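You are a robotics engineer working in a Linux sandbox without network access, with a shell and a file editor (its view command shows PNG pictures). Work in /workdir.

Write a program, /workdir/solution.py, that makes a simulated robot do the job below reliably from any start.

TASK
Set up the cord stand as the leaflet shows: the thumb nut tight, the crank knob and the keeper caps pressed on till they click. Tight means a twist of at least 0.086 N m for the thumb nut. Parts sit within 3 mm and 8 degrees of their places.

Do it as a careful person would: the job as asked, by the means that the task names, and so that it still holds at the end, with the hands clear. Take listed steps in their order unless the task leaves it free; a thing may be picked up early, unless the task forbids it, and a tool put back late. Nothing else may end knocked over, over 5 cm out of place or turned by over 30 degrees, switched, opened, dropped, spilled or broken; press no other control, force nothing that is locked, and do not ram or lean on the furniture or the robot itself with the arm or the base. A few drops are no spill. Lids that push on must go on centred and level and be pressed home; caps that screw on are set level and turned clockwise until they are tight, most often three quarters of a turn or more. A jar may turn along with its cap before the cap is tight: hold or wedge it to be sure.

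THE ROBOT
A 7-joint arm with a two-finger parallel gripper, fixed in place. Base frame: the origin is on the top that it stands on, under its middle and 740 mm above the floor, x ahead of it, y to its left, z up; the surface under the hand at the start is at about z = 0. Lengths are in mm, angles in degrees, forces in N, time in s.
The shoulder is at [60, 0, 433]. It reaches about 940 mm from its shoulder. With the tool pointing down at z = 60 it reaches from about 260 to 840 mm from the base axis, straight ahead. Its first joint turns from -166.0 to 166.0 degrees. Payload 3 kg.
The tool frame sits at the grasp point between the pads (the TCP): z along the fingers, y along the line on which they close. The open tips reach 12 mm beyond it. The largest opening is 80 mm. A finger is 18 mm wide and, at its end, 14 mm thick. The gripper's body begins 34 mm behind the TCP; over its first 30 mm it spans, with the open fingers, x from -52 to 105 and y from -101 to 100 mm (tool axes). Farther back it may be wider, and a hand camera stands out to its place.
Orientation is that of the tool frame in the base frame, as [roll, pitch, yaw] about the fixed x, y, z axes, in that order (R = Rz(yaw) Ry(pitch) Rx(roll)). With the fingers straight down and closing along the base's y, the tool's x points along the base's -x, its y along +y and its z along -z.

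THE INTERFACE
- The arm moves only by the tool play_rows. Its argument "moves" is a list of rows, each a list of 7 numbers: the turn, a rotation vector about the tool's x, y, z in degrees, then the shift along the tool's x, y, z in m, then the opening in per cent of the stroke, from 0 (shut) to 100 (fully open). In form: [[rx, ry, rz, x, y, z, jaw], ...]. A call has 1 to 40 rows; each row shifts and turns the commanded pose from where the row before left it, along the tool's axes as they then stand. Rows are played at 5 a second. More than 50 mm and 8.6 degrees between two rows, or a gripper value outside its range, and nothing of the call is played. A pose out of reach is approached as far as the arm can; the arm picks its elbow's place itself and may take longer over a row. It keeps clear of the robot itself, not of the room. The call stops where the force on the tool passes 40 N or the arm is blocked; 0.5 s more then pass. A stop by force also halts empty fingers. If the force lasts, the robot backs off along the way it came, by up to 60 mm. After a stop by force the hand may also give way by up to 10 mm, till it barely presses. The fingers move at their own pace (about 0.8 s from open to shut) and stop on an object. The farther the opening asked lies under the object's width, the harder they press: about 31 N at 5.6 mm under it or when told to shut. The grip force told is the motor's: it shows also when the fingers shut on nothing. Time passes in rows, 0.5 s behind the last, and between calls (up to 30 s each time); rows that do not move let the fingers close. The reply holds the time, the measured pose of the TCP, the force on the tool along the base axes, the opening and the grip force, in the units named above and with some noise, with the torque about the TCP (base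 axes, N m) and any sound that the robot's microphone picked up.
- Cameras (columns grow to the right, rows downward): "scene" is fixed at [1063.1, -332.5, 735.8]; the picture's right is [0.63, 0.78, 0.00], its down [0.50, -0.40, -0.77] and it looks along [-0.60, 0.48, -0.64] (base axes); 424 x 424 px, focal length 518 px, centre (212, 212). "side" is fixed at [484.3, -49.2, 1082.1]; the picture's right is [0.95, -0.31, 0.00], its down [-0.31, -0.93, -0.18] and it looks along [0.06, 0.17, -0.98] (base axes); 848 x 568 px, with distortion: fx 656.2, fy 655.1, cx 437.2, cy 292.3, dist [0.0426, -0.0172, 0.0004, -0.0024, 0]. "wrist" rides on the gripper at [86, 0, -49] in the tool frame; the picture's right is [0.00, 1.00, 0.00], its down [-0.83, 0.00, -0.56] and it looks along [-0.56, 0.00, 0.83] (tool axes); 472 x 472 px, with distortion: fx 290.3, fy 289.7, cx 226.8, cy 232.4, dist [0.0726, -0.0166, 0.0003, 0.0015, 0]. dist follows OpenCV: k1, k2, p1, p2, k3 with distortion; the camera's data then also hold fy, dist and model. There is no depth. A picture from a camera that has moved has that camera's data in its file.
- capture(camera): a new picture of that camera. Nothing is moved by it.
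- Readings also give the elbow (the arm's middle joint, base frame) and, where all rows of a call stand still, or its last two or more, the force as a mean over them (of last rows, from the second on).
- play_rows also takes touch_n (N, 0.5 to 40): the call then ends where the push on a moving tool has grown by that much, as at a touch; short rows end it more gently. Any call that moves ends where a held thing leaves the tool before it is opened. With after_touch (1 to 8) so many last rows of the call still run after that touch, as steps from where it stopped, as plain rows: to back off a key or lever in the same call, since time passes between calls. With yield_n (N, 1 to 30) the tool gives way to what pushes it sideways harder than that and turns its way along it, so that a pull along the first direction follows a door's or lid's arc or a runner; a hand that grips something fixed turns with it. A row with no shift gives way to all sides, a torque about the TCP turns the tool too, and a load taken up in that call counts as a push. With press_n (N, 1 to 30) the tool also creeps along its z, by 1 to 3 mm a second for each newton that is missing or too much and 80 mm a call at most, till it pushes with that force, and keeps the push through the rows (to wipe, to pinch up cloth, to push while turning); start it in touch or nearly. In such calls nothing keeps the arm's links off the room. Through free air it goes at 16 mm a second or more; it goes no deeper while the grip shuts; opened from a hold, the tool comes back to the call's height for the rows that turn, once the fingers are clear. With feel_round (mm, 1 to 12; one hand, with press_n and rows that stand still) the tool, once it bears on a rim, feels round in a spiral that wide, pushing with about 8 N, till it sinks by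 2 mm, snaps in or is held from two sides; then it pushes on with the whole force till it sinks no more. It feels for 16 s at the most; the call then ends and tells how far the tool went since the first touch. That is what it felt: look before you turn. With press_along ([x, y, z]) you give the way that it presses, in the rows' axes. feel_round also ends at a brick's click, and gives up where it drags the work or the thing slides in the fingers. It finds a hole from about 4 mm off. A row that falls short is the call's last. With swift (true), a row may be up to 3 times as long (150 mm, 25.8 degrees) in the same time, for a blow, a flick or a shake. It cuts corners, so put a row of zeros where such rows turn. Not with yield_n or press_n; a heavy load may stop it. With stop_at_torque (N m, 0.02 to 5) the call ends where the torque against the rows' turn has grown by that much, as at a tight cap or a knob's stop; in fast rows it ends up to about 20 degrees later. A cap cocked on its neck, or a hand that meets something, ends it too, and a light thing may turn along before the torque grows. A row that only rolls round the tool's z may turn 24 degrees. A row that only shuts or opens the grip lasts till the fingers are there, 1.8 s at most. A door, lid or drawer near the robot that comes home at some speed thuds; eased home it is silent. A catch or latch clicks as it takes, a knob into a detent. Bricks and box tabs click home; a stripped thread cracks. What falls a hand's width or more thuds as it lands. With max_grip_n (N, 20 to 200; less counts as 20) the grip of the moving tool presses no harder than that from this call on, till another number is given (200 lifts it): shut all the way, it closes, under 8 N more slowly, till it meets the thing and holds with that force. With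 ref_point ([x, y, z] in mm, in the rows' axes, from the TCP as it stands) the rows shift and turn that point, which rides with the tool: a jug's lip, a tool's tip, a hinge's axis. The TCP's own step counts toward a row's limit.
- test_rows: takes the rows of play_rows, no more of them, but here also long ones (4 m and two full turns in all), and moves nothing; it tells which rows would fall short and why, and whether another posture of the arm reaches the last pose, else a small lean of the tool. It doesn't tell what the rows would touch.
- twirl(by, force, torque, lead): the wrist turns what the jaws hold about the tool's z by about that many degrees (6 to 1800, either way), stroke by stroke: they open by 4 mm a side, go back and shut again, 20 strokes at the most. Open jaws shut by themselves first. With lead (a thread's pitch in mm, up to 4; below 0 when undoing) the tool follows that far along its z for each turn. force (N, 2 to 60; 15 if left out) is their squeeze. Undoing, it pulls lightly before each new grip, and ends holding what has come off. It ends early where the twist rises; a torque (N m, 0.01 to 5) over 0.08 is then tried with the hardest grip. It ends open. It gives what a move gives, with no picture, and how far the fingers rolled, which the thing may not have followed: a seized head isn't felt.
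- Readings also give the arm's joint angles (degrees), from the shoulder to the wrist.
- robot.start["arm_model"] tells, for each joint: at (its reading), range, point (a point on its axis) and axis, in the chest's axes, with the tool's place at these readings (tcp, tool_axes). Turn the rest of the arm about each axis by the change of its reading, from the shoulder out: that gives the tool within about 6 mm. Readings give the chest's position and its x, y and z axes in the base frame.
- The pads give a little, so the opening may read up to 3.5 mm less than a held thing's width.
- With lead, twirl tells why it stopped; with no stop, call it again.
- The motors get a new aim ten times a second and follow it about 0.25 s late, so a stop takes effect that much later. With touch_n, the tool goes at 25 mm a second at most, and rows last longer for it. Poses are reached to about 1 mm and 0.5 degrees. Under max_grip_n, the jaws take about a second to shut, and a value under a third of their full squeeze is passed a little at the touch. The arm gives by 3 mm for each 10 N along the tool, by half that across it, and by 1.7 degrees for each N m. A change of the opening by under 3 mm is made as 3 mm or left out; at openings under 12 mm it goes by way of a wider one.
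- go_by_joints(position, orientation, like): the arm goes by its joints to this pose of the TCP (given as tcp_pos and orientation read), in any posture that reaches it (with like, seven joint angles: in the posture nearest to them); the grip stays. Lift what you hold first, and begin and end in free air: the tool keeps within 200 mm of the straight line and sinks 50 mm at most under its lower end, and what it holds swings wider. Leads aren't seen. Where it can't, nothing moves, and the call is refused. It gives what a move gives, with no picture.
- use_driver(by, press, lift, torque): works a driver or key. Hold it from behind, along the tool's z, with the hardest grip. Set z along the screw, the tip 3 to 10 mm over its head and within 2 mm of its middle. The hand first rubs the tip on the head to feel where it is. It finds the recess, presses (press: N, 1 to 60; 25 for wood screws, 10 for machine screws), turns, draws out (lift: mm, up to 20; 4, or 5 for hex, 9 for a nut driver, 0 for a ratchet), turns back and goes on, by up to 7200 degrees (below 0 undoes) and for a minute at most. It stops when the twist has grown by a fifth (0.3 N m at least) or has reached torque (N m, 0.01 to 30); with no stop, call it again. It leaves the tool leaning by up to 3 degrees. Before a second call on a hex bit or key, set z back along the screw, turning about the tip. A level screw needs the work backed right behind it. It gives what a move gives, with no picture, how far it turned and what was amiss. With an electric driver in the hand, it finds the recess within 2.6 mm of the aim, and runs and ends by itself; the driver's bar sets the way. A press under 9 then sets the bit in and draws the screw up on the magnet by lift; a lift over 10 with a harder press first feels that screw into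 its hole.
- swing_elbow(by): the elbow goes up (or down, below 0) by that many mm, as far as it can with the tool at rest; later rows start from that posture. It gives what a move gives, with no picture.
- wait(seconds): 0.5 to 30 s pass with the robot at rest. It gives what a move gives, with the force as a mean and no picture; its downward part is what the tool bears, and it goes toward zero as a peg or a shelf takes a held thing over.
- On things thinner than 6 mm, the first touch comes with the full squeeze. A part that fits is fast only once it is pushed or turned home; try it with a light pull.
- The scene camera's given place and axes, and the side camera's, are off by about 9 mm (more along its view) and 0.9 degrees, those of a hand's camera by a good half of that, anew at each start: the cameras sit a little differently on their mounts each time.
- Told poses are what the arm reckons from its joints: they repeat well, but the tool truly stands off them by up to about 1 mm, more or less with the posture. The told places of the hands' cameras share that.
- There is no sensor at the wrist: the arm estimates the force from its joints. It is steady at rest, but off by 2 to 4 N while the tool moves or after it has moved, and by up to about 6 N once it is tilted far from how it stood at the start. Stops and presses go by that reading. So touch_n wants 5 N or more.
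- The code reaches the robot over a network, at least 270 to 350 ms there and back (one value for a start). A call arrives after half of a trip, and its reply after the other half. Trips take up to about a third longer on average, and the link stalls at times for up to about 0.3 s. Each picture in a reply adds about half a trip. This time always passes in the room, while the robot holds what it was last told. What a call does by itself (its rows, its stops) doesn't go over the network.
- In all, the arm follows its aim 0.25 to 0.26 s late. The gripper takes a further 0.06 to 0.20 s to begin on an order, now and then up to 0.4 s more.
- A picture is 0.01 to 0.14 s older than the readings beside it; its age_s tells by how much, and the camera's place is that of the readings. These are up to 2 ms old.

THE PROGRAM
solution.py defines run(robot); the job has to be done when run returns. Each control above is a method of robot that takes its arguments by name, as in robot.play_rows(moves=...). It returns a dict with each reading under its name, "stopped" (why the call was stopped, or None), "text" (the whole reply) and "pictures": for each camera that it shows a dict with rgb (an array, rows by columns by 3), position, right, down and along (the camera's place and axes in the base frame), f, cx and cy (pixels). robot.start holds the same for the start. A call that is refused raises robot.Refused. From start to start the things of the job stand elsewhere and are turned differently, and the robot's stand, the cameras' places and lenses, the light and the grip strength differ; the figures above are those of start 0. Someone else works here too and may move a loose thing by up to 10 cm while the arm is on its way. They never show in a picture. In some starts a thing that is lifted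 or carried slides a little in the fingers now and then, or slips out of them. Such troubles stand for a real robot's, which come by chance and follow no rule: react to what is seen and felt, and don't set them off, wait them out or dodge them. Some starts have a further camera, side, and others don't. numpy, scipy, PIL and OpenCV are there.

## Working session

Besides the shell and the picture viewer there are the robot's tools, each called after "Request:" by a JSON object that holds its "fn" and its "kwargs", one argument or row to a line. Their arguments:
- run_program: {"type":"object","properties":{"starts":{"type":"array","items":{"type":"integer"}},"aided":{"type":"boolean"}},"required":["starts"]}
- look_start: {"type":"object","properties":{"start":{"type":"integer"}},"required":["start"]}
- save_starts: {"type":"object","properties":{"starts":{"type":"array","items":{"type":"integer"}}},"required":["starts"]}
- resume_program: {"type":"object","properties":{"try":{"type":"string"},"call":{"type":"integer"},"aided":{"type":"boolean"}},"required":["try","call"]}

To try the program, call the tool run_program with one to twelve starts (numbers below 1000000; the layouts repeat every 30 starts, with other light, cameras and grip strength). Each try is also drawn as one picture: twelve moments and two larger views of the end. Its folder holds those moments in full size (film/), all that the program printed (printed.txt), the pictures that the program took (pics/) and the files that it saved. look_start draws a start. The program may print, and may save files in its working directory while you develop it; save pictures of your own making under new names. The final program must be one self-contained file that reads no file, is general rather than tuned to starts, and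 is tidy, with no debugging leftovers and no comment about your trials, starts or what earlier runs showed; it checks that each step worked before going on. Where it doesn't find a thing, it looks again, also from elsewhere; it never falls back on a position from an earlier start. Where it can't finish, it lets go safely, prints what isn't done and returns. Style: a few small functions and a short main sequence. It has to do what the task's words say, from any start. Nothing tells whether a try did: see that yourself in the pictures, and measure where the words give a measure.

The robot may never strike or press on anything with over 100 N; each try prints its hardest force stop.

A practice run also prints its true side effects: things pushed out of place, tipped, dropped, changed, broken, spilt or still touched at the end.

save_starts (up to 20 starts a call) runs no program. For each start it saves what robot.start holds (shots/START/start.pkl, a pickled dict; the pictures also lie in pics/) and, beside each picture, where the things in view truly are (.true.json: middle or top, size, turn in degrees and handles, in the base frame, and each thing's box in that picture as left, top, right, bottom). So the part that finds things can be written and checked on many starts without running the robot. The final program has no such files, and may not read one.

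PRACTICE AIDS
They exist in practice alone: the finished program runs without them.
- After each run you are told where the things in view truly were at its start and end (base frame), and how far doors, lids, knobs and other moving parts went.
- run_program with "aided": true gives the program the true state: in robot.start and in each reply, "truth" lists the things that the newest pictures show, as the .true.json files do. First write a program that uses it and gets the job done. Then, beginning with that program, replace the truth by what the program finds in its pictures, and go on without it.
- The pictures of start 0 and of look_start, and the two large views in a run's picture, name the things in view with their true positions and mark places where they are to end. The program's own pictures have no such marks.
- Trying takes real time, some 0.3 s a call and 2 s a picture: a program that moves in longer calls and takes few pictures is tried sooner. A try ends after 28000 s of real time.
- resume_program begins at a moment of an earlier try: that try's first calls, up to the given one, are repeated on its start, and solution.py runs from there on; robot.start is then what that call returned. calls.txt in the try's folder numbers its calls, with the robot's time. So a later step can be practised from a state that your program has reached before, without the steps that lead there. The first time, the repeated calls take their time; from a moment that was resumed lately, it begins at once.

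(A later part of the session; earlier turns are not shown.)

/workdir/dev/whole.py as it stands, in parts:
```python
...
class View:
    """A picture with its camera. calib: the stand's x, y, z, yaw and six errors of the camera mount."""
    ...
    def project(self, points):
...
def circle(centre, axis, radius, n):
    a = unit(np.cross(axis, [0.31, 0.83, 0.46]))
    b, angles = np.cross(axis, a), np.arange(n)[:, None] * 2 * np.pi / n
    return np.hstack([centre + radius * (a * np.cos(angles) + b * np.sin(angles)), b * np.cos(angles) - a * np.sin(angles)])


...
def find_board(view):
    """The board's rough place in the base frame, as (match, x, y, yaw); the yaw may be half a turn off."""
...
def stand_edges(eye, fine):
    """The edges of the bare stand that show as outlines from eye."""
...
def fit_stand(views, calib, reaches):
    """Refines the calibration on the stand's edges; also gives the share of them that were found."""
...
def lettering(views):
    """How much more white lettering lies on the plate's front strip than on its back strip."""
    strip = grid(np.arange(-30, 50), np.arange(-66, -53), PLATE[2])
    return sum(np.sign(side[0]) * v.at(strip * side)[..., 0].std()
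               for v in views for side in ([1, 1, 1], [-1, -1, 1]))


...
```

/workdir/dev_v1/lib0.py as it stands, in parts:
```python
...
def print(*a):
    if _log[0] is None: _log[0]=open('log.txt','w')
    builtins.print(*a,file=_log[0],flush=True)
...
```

Request:
{"fn": "run_program", "kwargs": {
  "starts": [149,151,154,157,160,161,162,165,166,167,172,177],
  "aided": true
}}

```text
start 149: the program ran to its end; ended at 1812 s after 909 calls; force stops 0; side effects: none; picture: runs/052_start149/film.png
truly, at the start (base frame, mm): cord spool middle [165.0, 416.0, 34.0], turned -153.0 degrees; guide eye middle [195.0, 270.0, 33.0], turned 90.0 degrees; tension disc middle [633.0, 265.0, 19.0], turned 0.0 degrees; cord spool middle [274.0, 404.0, 37.0], turned 123.0 degrees; guide eye middle [265.0, 270.0, 33.0], turned 90.0 degrees; tension disc middle [688.0, 265.0, 19.0], turned 0.0 degrees; tension spring middle [799.0, 217.0, 8.0], turned 16.0 degrees; measuring wheel middle [674.0, 395.0, 21.0], turned -167.0 degrees; pinch roller middle [744.0, 242.0, 16.0], turned -49.0 degrees; thumb nut middle [557.0, 156.0, 8.0], turned -25.0 degrees; crank knob middle [693.0, 104.0, 8.0], turned -74.0 degrees; keeper cap middle [195.0, 151.0, 10.0], turned 4.0 degrees; keeper cap middle [229.0, 274.0, 17.0], turned 90.0 degrees; keeper cap middle [325.0, 97.0, 8.0], turned -45.0 degrees; cord stand base middle [455.0, 285.0, 51.0], turned 0.0 degrees; cord stand parts board middle [455.0, 285.0, 10.0], turned 0.0 degrees
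truly, at the end (base frame, mm): cord spool middle [357.0, 247.0, 51.0], turned -115.0 degrees; guide eye middle [415.0, 255.0, 47.0], turned 180.0 degrees; tension disc middle [457.0, 284.0, 52.0], turned 0.0 degrees; cord spool middle [357.0, 323.0, 51.0], turned 107.0 degrees; guide eye middle [415.0, 315.0, 47.0], turned 0.0 degrees; tension disc middle [457.0, 285.0, 58.0], turned -45.0 degrees; tension spring middle [457.0, 284.0, 69.0], turned 19.0 degrees; measuring wheel middle [535.0, 305.0, 61.0], turned 0.0 degrees; pinch roller middle [535.0, 251.0, 56.0], turned -49.0 degrees; thumb nut middle [457.0, 285.0, 83.0], turned -45.0 degrees; crank knob middle [563.0, 305.0, 74.0], turned -41.0 degrees; keeper cap middle [357.0, 247.0, 88.0], turned -108.0 degrees; keeper cap middle [357.0, 323.0, 88.0], turned 179.0 degrees; keeper cap middle [535.0, 305.0, 81.0], turned -15.0 degrees; cord stand base middle [455.0, 285.0, 51.0], turned 0.0 degrees; cord stand parts board middle [455.0, 285.0, 10.0], turned 0.0 degrees
keeper cap: the part is no longer there
The cord stand is set up.

start 151: the program ran to its end; ended at 1685 s after 865 calls; force stops 0; side effects: none; picture: runs/052_start151/film.png
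truly, at the start (base frame, mm): cord spool middle [402.0, -171.0, 37.0], turned 98.0 degrees; guide eye middle [270.0, -195.0, 33.0], turned 0.0 degrees; tension disc middle [265.0, -633.0, 19.0], turned -90.0 degrees; cord spool middle [380.0, -248.0, 37.0], turned 14.0 degrees; guide eye middle [270.0, -265.0, 33.0], turned 0.0 degrees; tension disc middle [265.0, -688.0, 19.0], turned -90.0 degrees; tension spring middle [147.0, -807.0, 8.0], turned 52.0 degrees; measuring wheel middle [350.0, -663.0, 21.0], turned -90.0 degrees; pinch roller middle [218.0, -692.0, 16.0], turned -75.0 degrees; thumb nut middle [104.0, -432.0, 7.0], turned 114.0 degrees; crank knob middle [177.0, -714.0, 17.0], turned 13.0 degrees; keeper cap middle [61.0, -215.0, 8.0], turned -52.0 degrees; keeper cap middle [281.0, -157.0, 17.0], turned -109.0 degrees; keeper cap middle [53.0, -466.0, 8.0], turned 77.0 degrees; green handle middle [485.0, -40.0, 30.0], turned -90.0 degrees; red runner middle [390.0, -35.0, 20.0], turned -90.0 degrees
truly, at the end (base frame, mm): cord spool middle [323.0, -358.0, 51.0], turned 97.0 degrees; guide eye middle [255.0, -415.0, 47.0], turned -90.0 degrees; tension disc middle [285.0, -458.0, 52.0], turned -45.0 degrees; cord spool middle [247.0, -358.0, 51.0], turned 27.0 degrees; guide eye middle [315.0, -415.0, 47.0], turned -90.0 degrees; tension disc middle [285.0, -457.0, 58.0], turned -30.0 degrees; tension spring middle [285.0, -457.0, 69.0], turned 124.0 degrees; measuring wheel middle [305.0, -535.0, 61.0], turned -90.0 degrees; pinch roller middle [251.0, -535.0, 56.0], turned -60.0 degrees; thumb nut middle [285.0, -457.0, 83.0], turned 43.0 degrees; crank knob middle [305.0, -563.0, 74.0], turned 163.0 degrees; keeper cap middle [305.0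, -535.0, 81.0], turned -152.0 degrees; keeper cap middle [247.0, -357.0, 88.0], turned -79.0 degrees; keeper cap middle [323.0, -357.0, 88.0], turned 107.0 degrees; cord stand base middle [285.0, -455.0, 51.0], turned -90.0 degrees; cord stand parts board middle [285.0, -455.0, 10.0], turned -90.0 degrees
cord spool: the fingers did not find the part
The cord stand is set up.

start 154: the program ran to its end; ended at 53 s after 39 calls; force stops 0; side effects: none; picture: runs/052_start154/film.png
truly, at the start (base frame, mm): cord spool middle [722.0, 298.0, 37.0], turned -7.0 degrees; guide eye middle [689.0, 379.0, 33.0], turned -45.0 degrees; tension disc middle [376.0, 72.0, 19.0], turned -135.0 degrees; cord spool middle [580.0, 85.0, 37.0], turned 133.0 degrees; guide eye middle [640.0, 329.0, 33.0], turned -45.0 degrees; tension disc middle [337.0, 33.0, 19.0], turned -135.0 degrees; tension spring middle [291.0, 105.0, 17.0], turned 165.0 degrees; measuring wheel middle [435.0, -42.0, 21.0], turned 120.0 degrees; pinch roller middle [230.0, -41.0, 7.0], turned -6.0 degrees; thumb nut middle [395.0, 324.0, 7.0], turned 39.0 degrees; crank knob middle [242.0, 34.0, 17.0], turned -171.0 degrees; keeper cap middle [552.0, 547.0, 8.0], turned 96.0 degrees; keeper cap middle [508.0, 517.0, 8.0], turned 87.0 degrees; keeper cap middle [291.0, 161.0, 8.0], turned -54.0 degrees
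truly, at the end (base frame, mm): cord spool middle [722.0, 298.0, 37.0], turned -7.0 degrees; guide eye middle [689.0, 379.0, 33.0], turned -45.0 degrees; tension disc middle [376.0, 72.0, 19.0], turned -135.0 degrees; cord spool middle [580.0, 85.0, 37.0], turned 133.0 degrees; guide eye middle [640.0, 329.0, 33.0], turned -45.0 degrees; tension disc middle [337.0, 33.0, 19.0], turned -135.0 degrees; tension spring middle [291.0, 105.0, 17.0], turned 165.0 degrees; measuring wheel middle [435.0, -42.0, 21.0], turned 120.0 degrees; pinch roller middle [230.0, -41.0, 7.0], turned -6.0 degrees; thumb nut middle [395.0, 324.0, 7.0], turned 39.0 degrees; crank knob middle [242.0, 34.0, 17.0], turned -171.0 degrees; keeper cap middle [552.0, 547.0, 8.0], turned 96.0 degrees; keeper cap middle [508.0, 517.0, 8.0], turned 87.0 degrees; keeper cap middle [291.0, 161.0, 8.0], turned -54.0 degrees; blue cloth middle [394.0, -287.0, 22.0], its own corners [[397.0, -321.0, 9.0], [298.0, -390.0, 10.0], [393.0, -363.0, 25.0], [396.0, -176.0, 1.0]], 21% lying open
Stopped: the stand was not found. Not mounted: guide eye, guide eye, tension disc, tension disc, spring, thumb nut, pinch roller, measuring wheel, crank knob, cord spool, cord spool, keeper cap, keeper cap, keeper cap

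start 157: the program ran to its end; ended at 1912 s after 961 calls; force stops 0; side effects: none; picture: runs/052_start157/film.png
truly, at the start (base frame, mm): cord spool middle [737.0, 269.0, 37.0], turned -135.0 degrees; guide eye middle [689.0, 308.0, 33.0], turned -45.0 degrees; tension disc middle [376.0, 2.0, 19.0], turned -135.0 degrees; cord spool middle [692.0, 198.0, 37.0], turned -135.0 degrees; guide eye middle [640.0, 258.0, 33.0], turned -45.0 degrees; tension disc middle [337.0, -37.0, 19.0], turned -135.0 degrees; tension spring middle [266.0, -80.0, 5.0], turned -45.0 degrees; measuring wheel middle [415.0, -80.0, 21.0], turned -135.0 degrees; pinch roller middle [180.0, 30.0, 7.0], turned -17.0 degrees; thumb nut middle [479.0, 257.0, 10.0], turned 0.0 degrees; crank knob middle [218.0, -43.0, 8.0], turned -176.0 degrees; keeper cap middle [670.0, 500.0, 8.0], turned -170.0 degrees; keeper cap middle [683.0, 397.0, 8.0], turned 13.0 degrees; keeper cap middle [383.0, 143.0, 17.0], turned -116.0 degrees; blue cloth middle [394.0, -358.0, 22.0], its own corners [[397.0, -392.0, 9.0], [298.0, -461.0, 10.0], [393.0, -433.0, 25.0], [396.0, -246.0, 1.0]], 21% lying open; cord stand base middle [516.0, 113.0, 51.0], turned -135.0 degrees
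truly, at the end (base frame, mm): cord spool middle [613.0, 156.0, 51.0], turned -90.0 degrees; guide eye middle [566.0, 120.0, 47.0], turned -135.0 degrees; tension disc middle [516.0, 112.0, 52.0], turned -135.0 degrees; cord spool middle [559.0, 209.0, 51.0], turned -105.0 degrees; guide eye middle [524.0, 163.0, 47.0], turned 45.0 degrees; tension disc middle [515.0, 111.0, 58.0], turned -135.0 degrees; tension spring middle [516.0, 113.0, 69.0], turned -54.0 degrees; measuring wheel middle [475.0, 42.0, 61.0], turned -137.0 degrees; pinch roller middle [437.0, 80.0, 56.0], turned -48.0 degrees; thumb nut middle [515.0, 112.0, 83.0], turned -48.0 degrees; crank knob middle [454.0, 23.0, 74.0], turned -96.0 degrees; keeper cap middle [559.0, 209.0, 88.0], turned -165.0 degrees; keeper cap middle [613.0, 156.0, 88.0], turned 28.0 degrees; keeper cap middle [474.0, 42.0, 81.0], turned -161.0 degrees; cord stand base middle [517.0, 113.0, 51.0], turned -135.0 degrees; cord stand parts board middle [517.0, 113.0, 10.0], turned -135.0 degrees
spring: the fingers did not find the part
The cord stand is set up.

start 160: the program ran to its end; ended at 1890 s after 948 calls; force stops 0; side effects: none; picture: runs/052_start160/film.png
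truly, at the start (base frame, mm): cord spool middle [778.0, 309.0, 37.0], turned 36.0 degrees; guide eye middle [689.0, 379.0, 33.0], turned -45.0 degrees; tension disc middle [376.0, 72.0, 19.0], turned -135.0 degrees; cord spool middle [658.0, 134.0, 33.0], turned -153.0 degrees; guide eye middle [640.0, 329.0, 33.0], turned -45.0 degrees; tension disc middle [337.0, 33.0, 19.0], turned -135.0 degrees; tension spring middle [254.0, -22.0, 8.0], turned -13.0 degrees; measuring wheel middle [433.0, -32.0, 21.0], turned 94.0 degrees; pinch roller middle [171.0, 105.0, 7.0], turned -154.0 degrees; thumb nut middle [481.0, 388.0, 7.0], turned -41.0 degrees; crank knob middle [299.0, 16.0, 17.0], turned -87.0 degrees; keeper cap middle [656.0, 419.0, 17.0], turned 176.0 degrees; keeper cap middle [601.0, 501.0, 8.0], turned -38.0 degrees; keeper cap middle [522.0, 414.0, 8.0], turned -154.0 degrees; cord stand base middle [516.0, 184.0, 51.0], turned -135.0 degrees; cord stand parts board middle [516.0, 184.0, 10.0], turned -135.0 degrees
truly, at the end (base frame, mm): cord spool middle [613.0, 227.0, 51.0], turned 36.0 degrees; guide eye middle [567.0, 191.0, 47.0], turned 45.0 degrees; tension disc middle [515.0, 183.0, 58.0], turned -105.0 degrees; cord spool middle [559.0, 281.0, 51.0], turned -97.0 degrees; guide eye middle [524.0, 234.0, 47.0], turned 45.0 degrees; tension disc middle [515.0, 183.0, 52.0], turned -117.0 degrees; tension spring middle [514.0, 183.0, 69.0], turned -62.0 degrees; measuring wheel middle [474.0, 114.0, 61.0], turned -136.0 degrees; pinch roller middle [436.0, 152.0, 56.0], turned 152.0 degrees; thumb nut middle [515.0, 183.0, 83.0], turned -76.0 degrees; crank knob middle [454.0, 94.0, 74.0], turned 90.0 degrees; keeper cap middle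 [613.0, 227.0, 88.0], turned 146.0 degrees; keeper cap middle [474.0, 114.0, 81.0], turned -23.0 degrees; keeper cap middle [559.0, 280.0, 88.0], turned 180.0 degrees; cord stand base middle [517.0, 184.0, 51.0], turned -135.0 degrees; cord stand parts board middle [516.0, 184.0, 10.0], turned -135.0 degrees
crank knob: the part has slipped
The cord stand is set up.

start 161: the program ran to its end; ended at 1920 s after 966 calls; force stops 0; side effects: none; picture: runs/052_start161/film.png
truly, at the start (base frame, mm): cord spool middle [830.0, 229.0, 33.0], turned -151.0 degrees; guide eye middle [689.0, 308.0, 33.0], turned -45.0 degrees; tension disc middle [376.0, 2.0, 19.0], turned -135.0 degrees; cord spool middle [671.0, 81.0, 34.0], turned 55.0 degrees; guide eye middle [640.0, 258.0, 33.0], turned -45.0 degrees; tension disc middle [337.0, -37.0, 19.0], turned -135.0 degrees; tension spring middle [216.0, -163.0, 8.0], turned 35.0 degrees; measuring wheel middle [415.0, -80.0, 21.0], turned -135.0 degrees; pinch roller middle [236.0, -3.0, 16.0], turned -37.0 degrees; thumb nut middle [371.0, 220.0, 7.0], turned -65.0 degrees; crank knob middle [213.0, 52.0, 8.0], turned 127.0 degrees; keeper cap middle [564.0, 435.0, 8.0], turned -31.0 degrees; keeper cap middle [558.0, 372.0, 8.0], turned -86.0 degrees; keeper cap middle [374.0, 285.0, 8.0], turned 177.0 degrees; cord stand base middle [516.0, 113.0, 51.0], turned -135.0 degrees; cord stand parts board middle [516.0, 113.0, 10.0], turned -135.0 degrees
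truly, at the end (base frame, mm): cord spool middle [558.0, 210.0, 51.0], turned -104.0 degrees; guide eye middle [565.0, 121.0, 47.0], turned -135.0 degrees; tension disc middle [514.0, 112.0, 52.0], turned -135.0 degrees; cord spool middle [612.0, 156.0, 51.0], turned 16.0 degrees; guide eye middle [523.0, 163.0, 47.0], turned 45.0 degrees; tension disc middle [514.0, 112.0, 58.0], turned -105.0 degrees; tension spring middle [514.0, 112.0, 69.0], turned 174.0 degrees; measuring wheel middle [474.0, 43.0, 61.0], turned -137.0 degrees; pinch roller middle [435.0, 81.0, 56.0], turned -108.0 degrees; thumb nut middle [515.0, 112.0, 83.0], turned 172.0 degrees; crank knob middle [454.0, 24.0, 74.0], turned -126.0 degrees; keeper cap middle [474.0, 43.0, 81.0], turned -60.0 degrees; keeper cap middle [559.0, 210.0, 88.0], turned -6.0 degrees; keeper cap middle [612.0, 156.0, 88.0], turned -168.0 degrees; cord stand base middle [516.0, 113.0, 51.0], turned -135.0 degrees; cord stand parts board middle [516.0, 113.0, 10.0], turned -135.0 degrees
The cord stand is set up.

start 162: the program ran to its end; ended at 2040 s after 1011 calls; force stops 0; side effects: none; picture: runs/052_start162/film.png
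truly, at the start (base frame, mm): cord spool middle [771.0, 355.0, 37.0], turned -60.0 degrees; guide eye middle [689.0, 378.0, 33.0], turned -45.0 degrees; tension disc middle [376.0, 72.0, 19.0], turned -135.0 degrees; cord spool middle [772.0, 234.0, 32.0], turned 47.0 degrees; guide eye middle [640.0, 329.0, 33.0], turned -45.0 degrees; tension disc middle [337.0, 33.0, 19.0], turned -135.0 degrees; tension spring middle [286.0, 25.0, 17.0], turned 40.0 degrees; measuring wheel middle [429.0, -21.0, 21.0], turned -14.0 degrees; pinch roller middle [232.0, -79.0, 7.0], turned 41.0 degrees; thumb nut middle [399.0, 209.0, 16.0], turned -137.0 degrees; crank knob middle [228.0, 139.0, 8.0], turned -4.0 degrees; keeper cap middle [586.0, 443.0, 8.0], turned -158.0 degrees; keeper cap middle [707.0, 423.0, 17.0], turned -176.0 degrees; keeper cap middle [466.0, 332.0, 10.0], turned 51.0 degrees; cord stand base middle [516.0, 184.0, 51.0], turned -135.0 degrees; cord stand parts board middle [516.0, 184.0, 10.0], turned -135.0 degrees
truly, at the end (base frame, mm): cord spool middle [613.0, 226.0, 51.0], turned 89.0 degrees; guide eye middle [567.0, 191.0, 47.0], turned 45.0 degrees; tension disc middle [516.0, 182.0, 52.0], turned -120.0 degrees; cord spool middle [559.0, 280.0, 51.0], turned 173.0 degrees; guide eye middle [524.0, 233.0, 47.0], turned 45.0 degrees; tension disc middle [516.0, 182.0, 58.0], turned -105.0 degrees; tension spring middle [516.0, 182.0, 69.0], turned 55.0 degrees; measuring wheel middle [475.0, 113.0, 61.0], turned -135.0 degrees; pinch roller middle [437.0, 151.0, 56.0], turned 47.0 degrees; thumb nut middle [515.0, 182.0, 83.0], turned -52.0 degrees; crank knob middle [455.0, 93.0, 74.0], turned -28.0 degrees; keeper cap middle [474.0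, 113.0, 81.0], turned 127.0 degrees; keeper cap middle [613.0, 226.0, 88.0], turned -175.0 degrees; keeper cap middle [559.0, 280.0, 88.0], turned 60.0 degrees; cord stand base middle [517.0, 184.0, 51.0], turned -135.0 degrees; cord stand parts board middle [517.0, 184.0, 10.0], turned -135.0 degrees
spring: the part is no longer there
measuring wheel: the part has slipped
measuring wheel: the part has slipped
keeper cap: the part has slipped
The cord stand is set up.

start 165: the program ran to its end; ended at 1640 s after 835 calls; force stops 0; side effects: none; picture: runs/052_start165/film.png
truly, at the start (base frame, mm): cord spool middle [369.0, 17.0, 37.0], turned -46.0 degrees; guide eye middle [329.0, -18.0, 33.0], turned 45.0 degrees; tension disc middle [635.0, -331.0, 19.0], turned -45.0 degrees; cord spool middle [439.0, -15.0, 37.0], turned -45.0 degrees; guide eye middle [378.0, -67.0, 33.0], turned 45.0 degrees; tension disc middle [674.0, -370.0, 19.0], turned -45.0 degrees; tension spring middle [581.0, -517.0, 8.0], turned 105.0 degrees; measuring wheel middle [716.0, -292.0, 21.0], turned -45.0 degrees; pinch roller middle [733.0, -432.0, 7.0], turned 123.0 degrees; thumb nut middle [490.0, -397.0, 7.0], turned 141.0 degrees; crank knob middle [574.0, -457.0, 8.0], turned 56.0 degrees; keeper cap middle [216.0, -19.0, 8.0], turned -95.0 degrees; keeper cap middle [276.0, -21.0, 17.0], turned -3.0 degrees; keeper cap middle [257.0, -203.0, 8.0], turned 117.0 degrees; cord stand base middle [523.0, -191.0, 51.0], turned -45.0 degrees; cord stand parts board middle [523.0, -191.0, 10.0], turned -45.0 degrees
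truly, at the end (base frame, mm): cord spool middle [428.0, -148.0, 51.0], turned -121.0 degrees; guide eye middle [474.0, -184.0, 47.0], turned -45.0 degrees; tension disc middle [525.0, -193.0, 52.0], turned -90.0 degrees; cord spool middle [481.0, -95.0, 51.0], turned -30.0 degrees; guide eye middle [517.0, -142.0, 47.0], turned -45.0 degrees; tension disc middle [525.0, -192.0, 58.0], turned 0.0 degrees; tension spring middle [525.0, -193.0, 69.0], turned 96.0 degrees; measuring wheel middle [594.0, -234.0, 61.0], turned -47.0 degrees; pinch roller middle [556.0, -271.0, 56.0], turned -168.0 degrees; thumb nut middle [525.0, -193.0, 83.0], turned 152.0 degrees; crank knob middle [613.0, -254.0, 74.0], turned -172.0 degrees; keeper cap middle [427.0, -149.0, 88.0], turned -151.0 degrees; keeper cap middle [481.0, -95.0, 88.0], turned -70.0 degrees; keeper cap middle [594.0, -234.0, 81.0], turned 57.0 degrees; cord stand base middle [523.0, -191.0, 51.0], turned -45.0 degrees; cord stand parts board middle [523.0, -191.0, 10.0], turned -45.0 degrees
The cord stand is set up.

start 166: the program ran to its end; ended at 1830 s after 899 calls; force stops 0; side effects: none; picture: runs/052_start166/film.png
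truly, at the start (base frame, mm): cord spool middle [310.0, -710.0, 37.0], turned 168.0 degrees; guide eye middle [343.0, -654.0, 33.0], turned -135.0 degrees; tension disc middle [37.0, -341.0, 19.0], turned 135.0 degrees; cord spool middle [245.0, -646.0, 37.0], turned 173.0 degrees; guide eye middle [294.0, -605.0, 33.0], turned -135.0 degrees; tension disc middle [-2.0, -302.0, 19.0], turned 135.0 degrees; tension spring middle [68.0, -269.0, 17.0], turned 128.0 degrees; measuring wheel middle [-71.0, -406.0, 21.0], turned 53.0 degrees; pinch roller middle [-83.0, -172.0, 7.0], turned 117.0 degrees; thumb nut middle [191.0, -264.0, 7.0], turned -69.0 degrees; crank knob middle [-20.0, -199.0, 8.0], turned 162.0 degrees; keeper cap middle [445.0, -506.0, 8.0], turned 134.0 degrees; keeper cap middle [510.0, -567.0, 8.0], turned 29.0 degrees; keeper cap middle [334.0, -432.0, 8.0], turned 171.0 degrees; cord stand base middle [149.0, -481.0, 51.0], turned 135.0 degrees; cord stand parts board middle [149.0, -481.0, 10.0], turned 135.0 degrees
truly, at the end (base frame, mm): cord spool middle [245.0, -524.0, 51.0], turned -177.0 degrees; guide eye middle [156.0, -531.0, 47.0], turned -45.0 degrees; tension disc middle [147.0, -479.0, 52.0], turned 135.0 degrees; cord spool middle [191.0, -577.0, 51.0], turned -173.0 degrees; guide eye middle [198.0, -489.0, 47.0], turned -45.0 degrees; tension disc middle [148.0, -479.0, 58.0], turned 135.0 degrees; tension spring middle [148.0, -480.0, 69.0], turned 143.0 degrees; measuring wheel middle [78.0, -439.0, 61.0], turned 133.0 degrees; pinch roller middle [117.0, -400.0, 56.0], turned 136.0 degrees; thumb nut middle [147.0, -480.0, 83.0], turned -93.0 degrees; crank knob middle [59.0, -418.0, 74.0], turned 131.0 degrees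; keeper cap middle [245.0, -524.0, 88.0], turned 134.0 degrees; keeper cap middle [78.0, -439.0, 81.0], turned 20.0 degrees; keeper cap middle [191.0, -577.0, 88.0], turned 141.0 degrees; cord stand base middle [149.0, -481.0, 51.0], turned 135.0 degrees; cord stand parts board middle [149.0, -481.0, 10.0], turned 135.0 degrees
crank knob: the fingers did not find the part
The cord stand is set up.

start 167: the program ran to its end; ended at 1805 s after 915 calls; force stops 1, the hardest at 40 N; side effects: none; picture: runs/052_start167/film.png
truly, at the start (base frame, mm): cord spool middle [212.0, 285.0, 37.0], turned -72.0 degrees; guide eye middle [245.0, 220.0, 33.0], turned 90.0 degrees; tension disc middle [683.0, 215.0, 19.0], turned 0.0 degrees; cord spool middle [320.0, 265.0, 37.0], turned -89.0 degrees; guide eye middle [315.0, 220.0, 33.0], turned 90.0 degrees; tension disc middle [738.0, 215.0, 19.0], turned 0.0 degrees; tension spring middle [760.0, 41.0, 8.0], turned -176.0 degrees; measuring wheel middle [713.0, 300.0, 21.0], turned 0.0 degrees; pinch roller middle [842.0, 83.0, 7.0], turned -31.0 degrees; thumb nut middle [565.0, 108.0, 11.0], turned -163.0 degrees; crank knob middle [747.0, 128.0, 17.0], turned -79.0 degrees; keeper cap middle [218.0, 101.0, 8.0], turned 125.0 degrees; keeper cap middle [302.0, 49.0, 8.0], turned -3.0 degrees; keeper cap middle [414.0, 104.0, 12.0], turned -83.0 degrees
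truly, at the end (base frame, mm): cord spool middle [408.0, 197.0, 51.0], turned -147.0 degrees; guide eye middle [466.0, 205.0, 47.0], turned 180.0 degrees; tension disc middle [508.0, 235.0, 52.0], turned 60.0 degrees; cord spool middle [408.0, 272.0, 51.0], turned -75.0 degrees; guide eye middle [465.0, 265.0, 47.0], turned 0.0 degrees; tension disc middle [508.0, 235.0, 58.0], turned 60.0 degrees; tension spring middle [507.0, 236.0, 69.0], turned -175.0 degrees; measuring wheel middle [585.0, 255.0, 61.0], turned -2.0 degrees; pinch roller middle [586.0, 201.0, 56.0], turned 72.0 degrees; thumb nut middle [508.0, 235.0, 83.0], turned 14.0 degrees; crank knob middle [613.0, 254.0, 74.0], turned -111.0 degrees; keeper cap middle [586.0, 255.0, 81.0], turned 40.0 degrees; keeper cap middle [408.0, 197.0, 88.0], turned 12.0 degrees; keeper cap middle [408.0, 273.0, 88.0], turned 112.0 degrees; cord stand base middle [506.0, 235.0, 51.0], turned 0.0 degrees; cord stand parts board middle [505.0, 235.0, 10.0], turned 0.0 degrees
The cord stand is set up.

start 172: the program ran to its end; ended at 1479 s after 751 calls; force stops 0; side effects: none; picture: runs/052_start172/film.png
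truly, at the start (base frame, mm): cord spool middle [829.0, 270.0, 37.0], turned 176.0 degrees; guide eye middle [725.0, 343.0, 33.0], turned -45.0 degrees; tension disc middle [412.0, 37.0, 19.0], turned -135.0 degrees; cord spool middle [758.0, 204.0, 37.0], turned 106.0 degrees; guide eye middle [675.0, 294.0, 33.0], turned -45.0 degrees; tension disc middle [373.0, -2.0, 19.0], turned -135.0 degrees; tension spring middle [250.0, 0.0, 8.0], turned -80.0 degrees; measuring wheel middle [462.0, -77.0, 21.0], turned 151.0 degrees; pinch roller middle [281.0, 96.0, 7.0], turned 162.0 degrees; thumb nut middle [443.0, 199.0, 16.0], turned 39.0 degrees; crank knob middle [273.0, -71.0, 8.0], turned 23.0 degrees; keeper cap middle [711.0, 415.0, 17.0], turned -53.0 degrees; keeper cap middle [755.0, 453.0, 8.0], turned -78.0 degrees; keeper cap middle [506.0, 355.0, 8.0], turned -20.0 degrees; cord stand base middle [551.0, 149.0, 51.0], turned -135.0 degrees; cord stand parts board middle [551.0, 149.0, 10.0], turned -135.0 degrees
truly, at the end (base frame, mm): cord spool middle [839.0, 279.0, 37.0], turned -178.0 degrees; guide eye middle [602.0, 156.0, 47.0], turned 45.0 degrees; tension disc middle [550.0, 148.0, 52.0], turned -150.0 degrees; cord spool middle [648.0, 192.0, 51.0], turned 110.0 degrees; guide eye middle [559.0, 199.0, 47.0], turned 45.0 degrees; tension disc middle [550.0, 147.0, 58.0], turned -75.0 degrees; tension spring middle [550.0, 148.0, 69.0], turned -44.0 degrees; measuring wheel middle [509.0, 78.0, 61.0], turned -134.0 degrees; pinch roller middle [471.0, 117.0, 56.0], turned 132.0 degrees; thumb nut middle [550.0, 147.0, 83.0], turned 18.0 degrees; crank knob middle [490.0, 58.0, 74.0], turned -32.0 degrees; keeper cap middle [711.0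, 415.0, 17.0], turned -53.0 degrees; keeper cap middle [755.0, 453.0, 8.0], turned -78.0 degrees; keeper cap middle [506.0, 355.0, 8.0], turned -20.0 degrees; cord stand base middle [552.0, 149.0, 51.0], turned -135.0 degrees; cord stand parts board middle [552.0, 149.0, 10.0], turned -135.0 degrees
measuring wheel: the part has slipped
cord spool: the fingers did not find the part
cord spool: the hand has no room or does not reach there
cord spool: the hand has no room or does not reach there
cord spool: the hand has no room or does not reach there
cord spool: the hand has no room or does not reach there
cord spool: the hand has no room or does not reach there
cord spool: the hand has no room or does not reach there
cord spool: the hand has no room or does not reach there
cord spool: the hand has no room or does not reach there
cord spool: the hand has no room or does not reach there
cord spool: the hand has no room or does not reach there
Stopped: the cord spool could not be mounted. Not mounted: cord spool, keeper cap, keeper cap, keeper cap

start 177: the program ran to its end; ended at 1799 s after 896 calls; force stops 0; side effects: none; picture: runs/052_start177/film.png
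truly, at the start (base frame, mm): cord spool middle [392.0, 81.0, 37.0], turned -112.0 degrees; guide eye middle [329.0, -18.0, 33.0], turned 45.0 degrees; tension disc middle [635.0, -331.0, 19.0], turned -45.0 degrees; cord spool middle [595.0, -62.0, 32.0], turned -125.0 degrees; guide eye middle [378.0, -67.0, 33.0], turned 45.0 degrees; tension disc middle [674.0, -370.0, 19.0], turned -45.0 degrees; tension spring middle [718.0, -520.0, 8.0], turned -41.0 degrees; measuring wheel middle [716.0, -292.0, 21.0], turned -45.0 degrees; pinch roller middle [544.0, -470.0, 7.0], turned -10.0 degrees; thumb nut middle [426.0, -319.0, 7.0], turned 167.0 degrees; crank knob middle [700.0, -491.0, 8.0], turned -36.0 degrees; keeper cap middle [263.0, -152.0, 8.0], turned 128.0 degrees; keeper cap middle [245.0, -12.0, 10.0], turned 39.0 degrees; keeper cap middle [303.0, -293.0, 8.0], turned -98.0 degrees; green handle middle [371.0, 244.0, 30.0], turned -45.0 degrees; red runner middle [301.0, 180.0, 20.0], turned -45.0 degrees
truly, at the end (base frame, mm): cord spool middle [428.0, -149.0, 51.0], turned -112.0 degrees; guide eye middle [474.0, -185.0, 47.0], turned -45.0 degrees; tension disc middle [525.0, -193.0, 52.0], turned -45.0 degrees; cord spool middle [481.0, -95.0, 51.0], turned -116.0 degrees; guide eye middle [516.0, -142.0, 47.0], turned -45.0 degrees; tension disc middle [525.0, -193.0, 58.0], turned -15.0 degrees; tension spring middle [525.0, -193.0, 69.0], turned -127.0 degrees; measuring wheel middle [594.0, -234.0, 61.0], turned -44.0 degrees; pinch roller middle [555.0, -272.0, 56.0], turned 64.0 degrees; thumb nut middle [525.0, -193.0, 83.0], turned 161.0 degrees; crank knob middle [614.0, -253.0, 74.0], turned -126.0 degrees; keeper cap middle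 [594.0, -234.0, 81.0], turned 83.0 degrees; keeper cap middle [481.0, -95.0, 88.0], turned 44.0 degrees; keeper cap middle [427.0, -149.0, 88.0], turned -38.0 degrees; cord stand base middle [523.0, -191.0, 51.0], turned -45.0 degrees; cord stand parts board middle [523.0, -191.0, 10.0], turned -45.0 degrees
The cord stand is set up.
```

```bash
cd /workdir/dev; cat > t_find.py <<'E'
import sys,glob,json,cv2,numpy as np
from whole import *
def load(f):
    j=json.load(open(f[:-4]+'.json')); j['rgb']=cv2.imread(f)[...,::-1]; return j
if __name__=='__main__':
    d=sys.argv[1]; tiles=[]
    v=View(load(f'../runs/{d}/pics/000_scene.png'),np.zeros(10)); print('scene',find_board(v)); tiles.append(cv2.resize(v.picture['rgb'][...,::-1],(400,400)))
    for f in sorted(glob.glob(f'../runs/{d}/pics/*_wrist.png'))[1:8]:
        v=View(load(f),np.zeros(10)); m,x,y,yaw=find_board(v)
        c,share=fit_stand([v],np.r_[x,y,0,yaw,np.zeros(6)],(12,8)); print(f[-14:],round(m,3),x,y,yaw,np.round(c[:4],1),round(share,2),round(lettering([v]),3))
        a=v.picture['rgb'][...,::-1].copy()
        for p in v.project(stand_edges(v.p,False)[:,:3]): cv2.circle(a,tuple(np.int32(p)),1,(0,0,255),-1)
        tiles.append(cv2.resize(a,(400,400)))
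    while len(tiles)<8: tiles.append(np.zeros((400,400,3),np.uint8))
    cv2.imwrite('/tmp/a.png',np.vstack([np.hstack(tiles[:4]),np.hstack(tiles[4:])]))
E
timeout 300 python3 t_find.py 052_start154
```

```text
scene (np.float32(0.33428538), np.int64(534), np.int64(170), 48)
/007_wrist.png 0.094 534 182 45 [516.5 175.    0.   44.5] 0.76 -0.194
/013_wrist.png 0.067 870 -304 87 [ 863.2 -315.3    0.    96.9] 0.1 -0.018
/020_wrist.png 0.065 498 620 30 [498. 620.   0.  30.] 0.09 -0.388
/029_wrist.png 0.08 756 -304 132 [ 756. -304.    0.  132.] 0.09 0.45
/038_wrist.png 0.072 -42 884 0 [-42. 884.   0.   0.] 0.09 0.047
/048_wrist.png 0.079 438 -694 90 [ 438. -694.    0.   90.] 0.09 0.371
```

View /tmp/a.png

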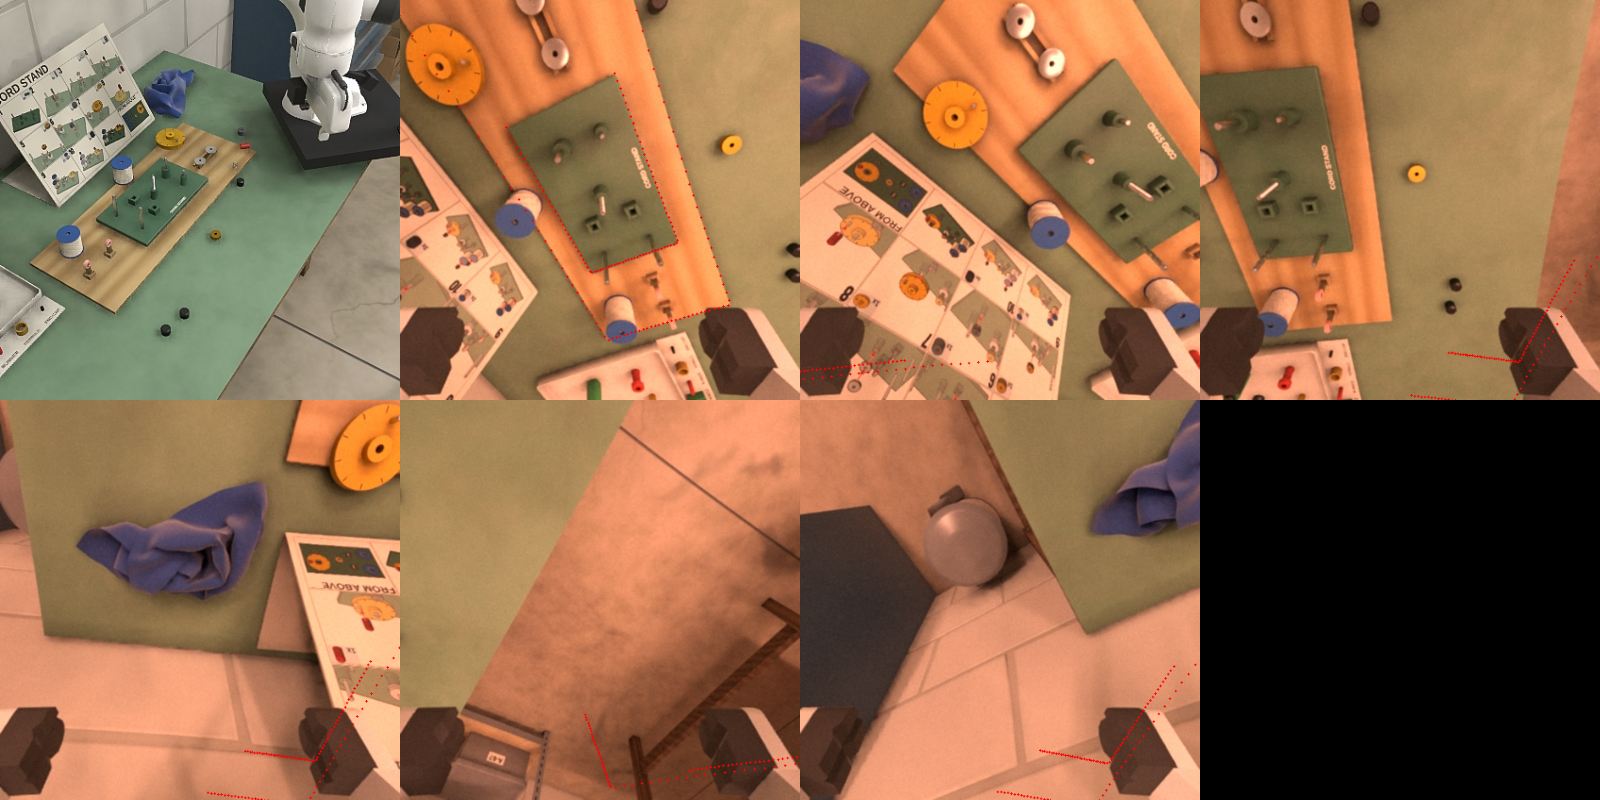

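```bash
cd /workdir/dev; ls ../shots | wc -l; cat > t_cast.py <<'E'
import glob,pickle,numpy as np
seen={}
for f in sorted(glob.glob('../runs/0[345]*/data.pkl')):
    s=int(f.split('start')[1].split('/')[0])
    if s in seen: continue
    try: b=pickle.load(open(f,'rb'))['balance']
    except Exception as e: continue
    if b is not None: seen[s]=b
a=np.array([[s,b[0]-b[1],b[2]-b[1],b[1]] for s,b in seen.items()])
print(len(a))
for k,n in (1,'r-g'),(2,'b-g'),(3,'g'):
    o=a[np.argsort(a[:,k])]; print(n,[(int(r[0]),round(r[k],2)) for r in o[:4]],round(np.median(a[:,k]),2),[(int(r[0]),round(r[k],2)) for r in o[-4:]])
E
timeout 500 python3 t_cast.py | sed 's/np.float64//g'
```

```text
30
70
r-g [(52, (-0.1)), (28, (-0.06)), (102, (-0.05)), (134, (-0.05))] 0.0 [(142, (0.05)), (143, (0.05)), (105, (0.05)), (29, (0.07))]
b-g [(29, (-0.38)), (46, (-0.34)), (14, (-0.34)), (172, (-0.33))] -0.28 [(157, (-0.22)), (147, (-0.21)), (52, (-0.19)), (160, (-0.15))]
g [(69, (4.75)), (46, (4.79)), (24, (4.81)), (148, (4.84))] 4.96 [(61, (5.1)), (79, (5.15)), (149, (5.17)), (107, (5.19))]
```

Request:
{"fn": "save_starts", "kwargs": {
  "starts": [154,200,201,202,203,204,205,206,207,208,209,210,211,212,213,214,215,216,217,218]
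}}

```text
shots/154: start.pkl, pics/000_scene.true.json, pics/000_wrist.true.json, pics/000_side.true.json
shots/200: start.pkl, pics/000_scene.true.json, pics/000_wrist.true.json, pics/000_side.true.json
shots/201: start.pkl, pics/000_scene.true.json, pics/000_wrist.true.json, pics/000_side.true.json
shots/202: start.pkl, pics/000_scene.true.json, pics/000_wrist.true.json, pics/000_side.true.json
shots/203: start.pkl, pics/000_scene.true.json, pics/000_wrist.true.json, pics/000_side.true.json
shots/204: start.pkl, pics/000_scene.true.json, pics/000_wrist.true.json, pics/000_side.true.json
shots/205: start.pkl, pics/000_scene.true.json, pics/000_wrist.true.json, pics/000_side.true.json
shots/206: start.pkl, pics/000_scene.true.json, pics/000_wrist.true.json, pics/000_side.true.json
shots/207: start.pkl, pics/000_scene.true.json, pics/000_wrist.true.json, pics/000_side.true.json
shots/208: start.pkl, pics/000_scene.true.json, pics/000_wrist.true.json, pics/000_side.true.json
shots/209: start.pkl, pics/000_scene.true.json, pics/000_wrist.true.json, pics/000_side.true.json
shots/210: start.pkl, pics/000_scene.true.json, pics/000_wrist.true.json, pics/000_side.true.json
shots/211: start.pkl, pics/000_scene.true.json, pics/000_wrist.true.json, pics/000_side.true.json
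shots/212: start.pkl, pics/000_scene.true.json, pics/000_wrist.true.json, pics/000_side.true.json
shots/213: start.pkl, pics/000_scene.true.json, pics/000_wrist.true.json, pics/000_side.true.json
shots/214: start.pkl, pics/000_scene.true.json, pics/000_wrist.true.json, pics/000_side.true.json
shots/215: start.pkl, pics/000_scene.true.json, pics/000_wrist.true.json, pics/000_side.true.json
shots/216: start.pkl, pics/000_scene.true.json, pics/000_wrist.true.json, pics/000_side.true.json
shots/217: start.pkl, pics/000_scene.true.json, pics/000_wrist.true.json, pics/000_side.true.json
shots/218: start.pkl, pics/000_scene.true.json, pics/000_wrist.true.json, pics/000_side.true.json
```

```bash
cd /workdir/dev; cat > t_shots.py <<'E'
import sys,cv2,numpy as np,glob
ss=[int(a) for a in sys.argv[2:]] if len(sys.argv)>3 else range(int(sys.argv[2]),int(sys.argv[2])+40)
import os
t=[]
for s in ss:
    f=f'../shots/{s}/pics/000_{sys.argv[1]}.png'
    if not os.path.exists(f): continue
    a=cv2.resize(cv2.imread(f),(160,160),interpolation=cv2.INTER_AREA); cv2.putText(a,str(s),(3,14),0,0.5,(0,0,255),1); t.append(a)
while len(t)%10: t.append(np.zeros((160,160,3),np.uint8))
cv2.imwrite('/tmp/a.png',np.vstack([np.hstack(t[i:i+10]) for i in range(0,len(t),10)]))
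E
python3 t_shots.py wrist 154 $(seq 200 218); cp /tmp/a.png /tmp/b.png; python3 t_shots.py scene 154 $(seq 200 218); python3 -c "
import cv2,numpy as np
cv2.imwrite('/tmp/a.png',np.vstack([cv2.imread('/tmp/b.png'),cv2.imread('/tmp/a.png')]))"; cat ../shots/154/pics/000_wrist.json | tr -d ' \n' | cut -c1-600
```

```text
{"position":[144.8,380.4,404.3],"right":[-0.0015,1.0,0.0002],"down":[0.8275,0.0011,0.5616],"along":[0.5616,0.001,-0.8275],"f":290.3,"cx":226.8,"cy":232.4,"fy":289.7,"dist":[0.0726,-0.0166,0.0003,0.0015,0],"model":"radial","age_s":0.097}
```

View /tmp/a.png

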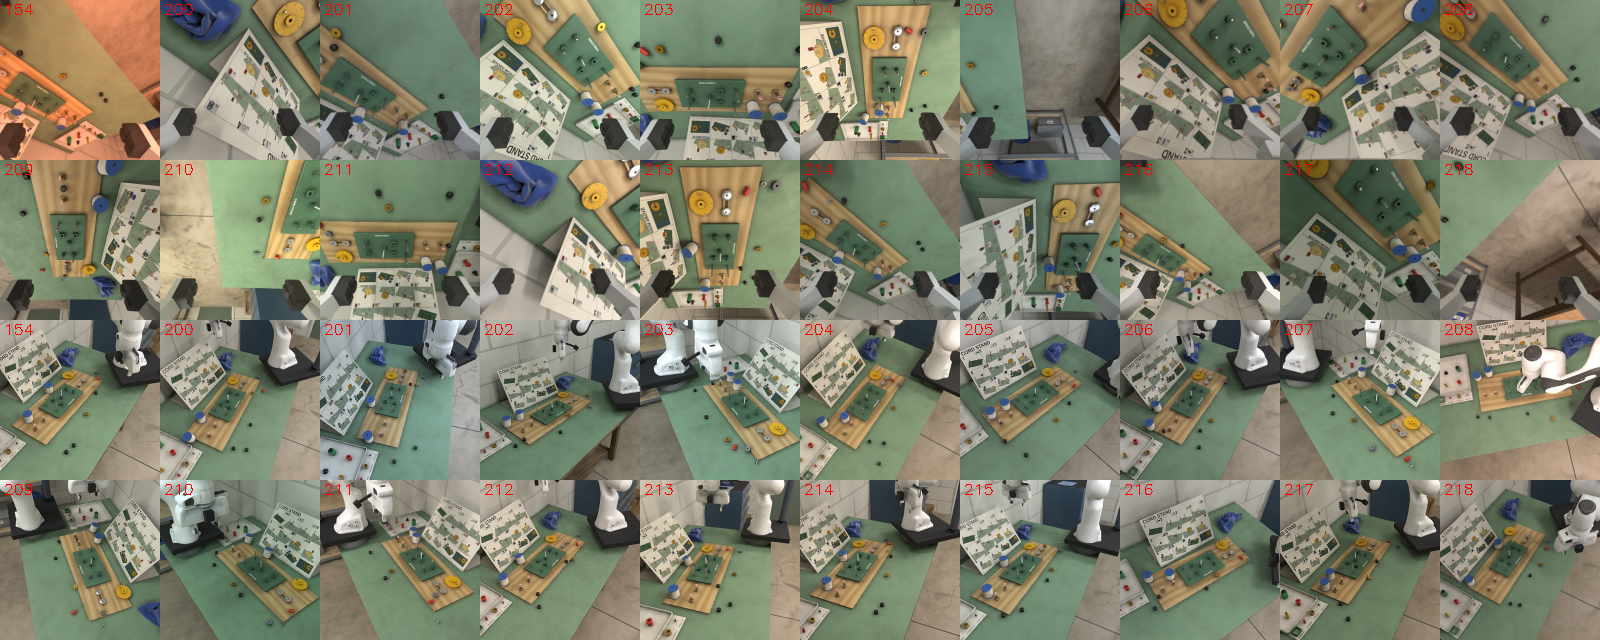

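Request:
{"fn": "save_starts", "kwargs": {
  "starts": [219,220,221,222,223,224,225,226,227,228,229,230,231,232,233,234,235,236,237,238]
}}

```text
shots/219: start.pkl, pics/000_scene.true.json, pics/000_wrist.true.json, pics/000_side.true.json
shots/220: start.pkl, pics/000_scene.true.json, pics/000_wrist.true.json, pics/000_side.true.json
shots/221: start.pkl, pics/000_scene.true.json, pics/000_wrist.true.json, pics/000_side.true.json
shots/222: start.pkl, pics/000_scene.true.json, pics/000_wrist.true.json, pics/000_side.true.json
shots/223: start.pkl, pics/000_scene.true.json, pics/000_wrist.true.json, pics/000_side.true.json
shots/224: start.pkl, pics/000_scene.true.json, pics/000_wrist.true.json, pics/000_side.true.json
shots/225: start.pkl, pics/000_scene.true.json, pics/000_wrist.true.json, pics/000_side.true.json
shots/226: start.pkl, pics/000_scene.true.json, pics/000_wrist.true.json, pics/000_side.true.json
shots/227: start.pkl, pics/000_scene.true.json, pics/000_wrist.true.json, pics/000_side.true.json
shots/228: start.pkl, pics/000_scene.true.json, pics/000_wrist.true.json, pics/000_side.true.json
shots/229: start.pkl, pics/000_scene.true.json, pics/000_wrist.true.json, pics/000_side.true.json
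shots/230: start.pkl, pics/000_scene.true.json, pics/000_wrist.true.json, pics/000_side.true.json
shots/231: start.pkl, pics/000_scene.true.json, pics/000_wrist.true.json, pics/000_side.true.json
shots/232: start.pkl, pics/000_scene.true.json, pics/000_wrist.true.json, pics/000_side.true.json
shots/233: start.pkl, pics/000_scene.true.json, pics/000_wrist.true.json, pics/000_side.true.json
shots/234: start.pkl, pics/000_scene.true.json, pics/000_wrist.true.json, pics/000_side.true.json
shots/235: start.pkl, pics/000_scene.true.json, pics/000_wrist.true.json, pics/000_side.true.json
shots/236: start.pkl, pics/000_scene.true.json, pics/000_wrist.true.json, pics/000_side.true.json
shots/237: start.pkl, pics/000_scene.true.json, pics/000_wrist.true.json, pics/000_side.true.json
shots/238: start.pkl, pics/000_scene.true.json, pics/000_wrist.true.json, pics/000_side.true.json
```

Request:
{"fn": "save_starts", "kwargs": {
  "starts": [239,240,241,242,243,244,245,246,247,248,249,250,251,252,253,254,255,256,257,258]
}}

```text
shots/239: start.pkl, pics/000_scene.true.json, pics/000_wrist.true.json, pics/000_side.true.json
shots/240: start.pkl, pics/000_scene.true.json, pics/000_wrist.true.json, pics/000_side.true.json
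shots/241: start.pkl, pics/000_scene.true.json, pics/000_wrist.true.json, pics/000_side.true.json
shots/242: start.pkl, pics/000_scene.true.json, pics/000_wrist.true.json, pics/000_side.true.json
shots/243: start.pkl, pics/000_scene.true.json, pics/000_wrist.true.json, pics/000_side.true.json
shots/244: start.pkl, pics/000_scene.true.json, pics/000_wrist.true.json, pics/000_side.true.json
shots/245: start.pkl, pics/000_scene.true.json, pics/000_wrist.true.json, pics/000_side.true.json
shots/246: start.pkl, pics/000_scene.true.json, pics/000_wrist.true.json, pics/000_side.true.json
shots/247: start.pkl, pics/000_scene.true.json, pics/000_wrist.true.json, pics/000_side.true.json
shots/248: start.pkl, pics/000_scene.true.json, pics/000_wrist.true.json, pics/000_side.true.json
shots/249: start.pkl, pics/000_scene.true.json, pics/000_wrist.true.json, pics/000_side.true.json
shots/250: start.pkl, pics/000_scene.true.json, pics/000_wrist.true.json, pics/000_side.true.json
shots/251: start.pkl, pics/000_scene.true.json, pics/000_wrist.true.json, pics/000_side.true.json
shots/252: start.pkl, pics/000_scene.true.json, pics/000_wrist.true.json, pics/000_side.true.json
shots/253: start.pkl, pics/000_scene.true.json, pics/000_wrist.true.json, pics/000_side.true.json
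shots/254: start.pkl, pics/000_scene.true.json, pics/000_wrist.true.json, pics/000_side.true.json
shots/255: start.pkl, pics/000_scene.true.json, pics/000_wrist.true.json, pics/000_side.true.json
shots/256: start.pkl, pics/000_scene.true.json, pics/000_wrist.true.json, pics/000_side.true.json
shots/257: start.pkl, pics/000_scene.true.json, pics/000_wrist.true.json, pics/000_side.true.json
shots/258: start.pkl, pics/000_scene.true.json, pics/000_wrist.true.json, pics/000_side.true.json
```

Request:
{"fn": "save_starts", "kwargs": {
  "starts": [259,260,261,262,263,264,265,266,267,268,269,270,271,272,273,274,275,276,277,278]
}}

```text
shots/259: start.pkl, pics/000_scene.true.json, pics/000_wrist.true.json, pics/000_side.true.json
shots/260: start.pkl, pics/000_scene.true.json, pics/000_wrist.true.json, pics/000_side.true.json
shots/261: start.pkl, pics/000_scene.true.json, pics/000_wrist.true.json, pics/000_side.true.json
shots/262: start.pkl, pics/000_scene.true.json, pics/000_wrist.true.json, pics/000_side.true.json
shots/263: start.pkl, pics/000_scene.true.json, pics/000_wrist.true.json, pics/000_side.true.json
shots/264: start.pkl, pics/000_scene.true.json, pics/000_wrist.true.json, pics/000_side.true.json
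shots/265: start.pkl, pics/000_scene.true.json, pics/000_wrist.true.json, pics/000_side.true.json
shots/266: start.pkl, pics/000_scene.true.json, pics/000_wrist.true.json, pics/000_side.true.json
shots/267: start.pkl, pics/000_scene.true.json, pics/000_wrist.true.json, pics/000_side.true.json
shots/268: start.pkl, pics/000_scene.true.json, pics/000_wrist.true.json, pics/000_side.true.json
shots/269: start.pkl, pics/000_scene.true.json, pics/000_wrist.true.json, pics/000_side.true.json
shots/270: start.pkl, pics/000_scene.true.json, pics/000_wrist.true.json, pics/000_side.true.json
shots/271: start.pkl, pics/000_scene.true.json, pics/000_wrist.true.json, pics/000_side.true.json
shots/272: start.pkl, pics/000_scene.true.json, pics/000_wrist.true.json, pics/000_side.true.json
shots/273: start.pkl, pics/000_scene.true.json, pics/000_wrist.true.json, pics/000_side.true.json
shots/274: start.pkl, pics/000_scene.true.json, pics/000_wrist.true.json, pics/000_side.true.json
shots/275: start.pkl, pics/000_scene.true.json, pics/000_wrist.true.json, pics/000_side.true.json
shots/276: start.pkl, pics/000_scene.true.json, pics/000_wrist.true.json, pics/000_side.true.json
shots/277: start.pkl, pics/000_scene.true.json, pics/000_wrist.true.json, pics/000_side.true.json
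shots/278: start.pkl, pics/000_scene.true.json, pics/000_wrist.true.json, pics/000_side.true.json
```

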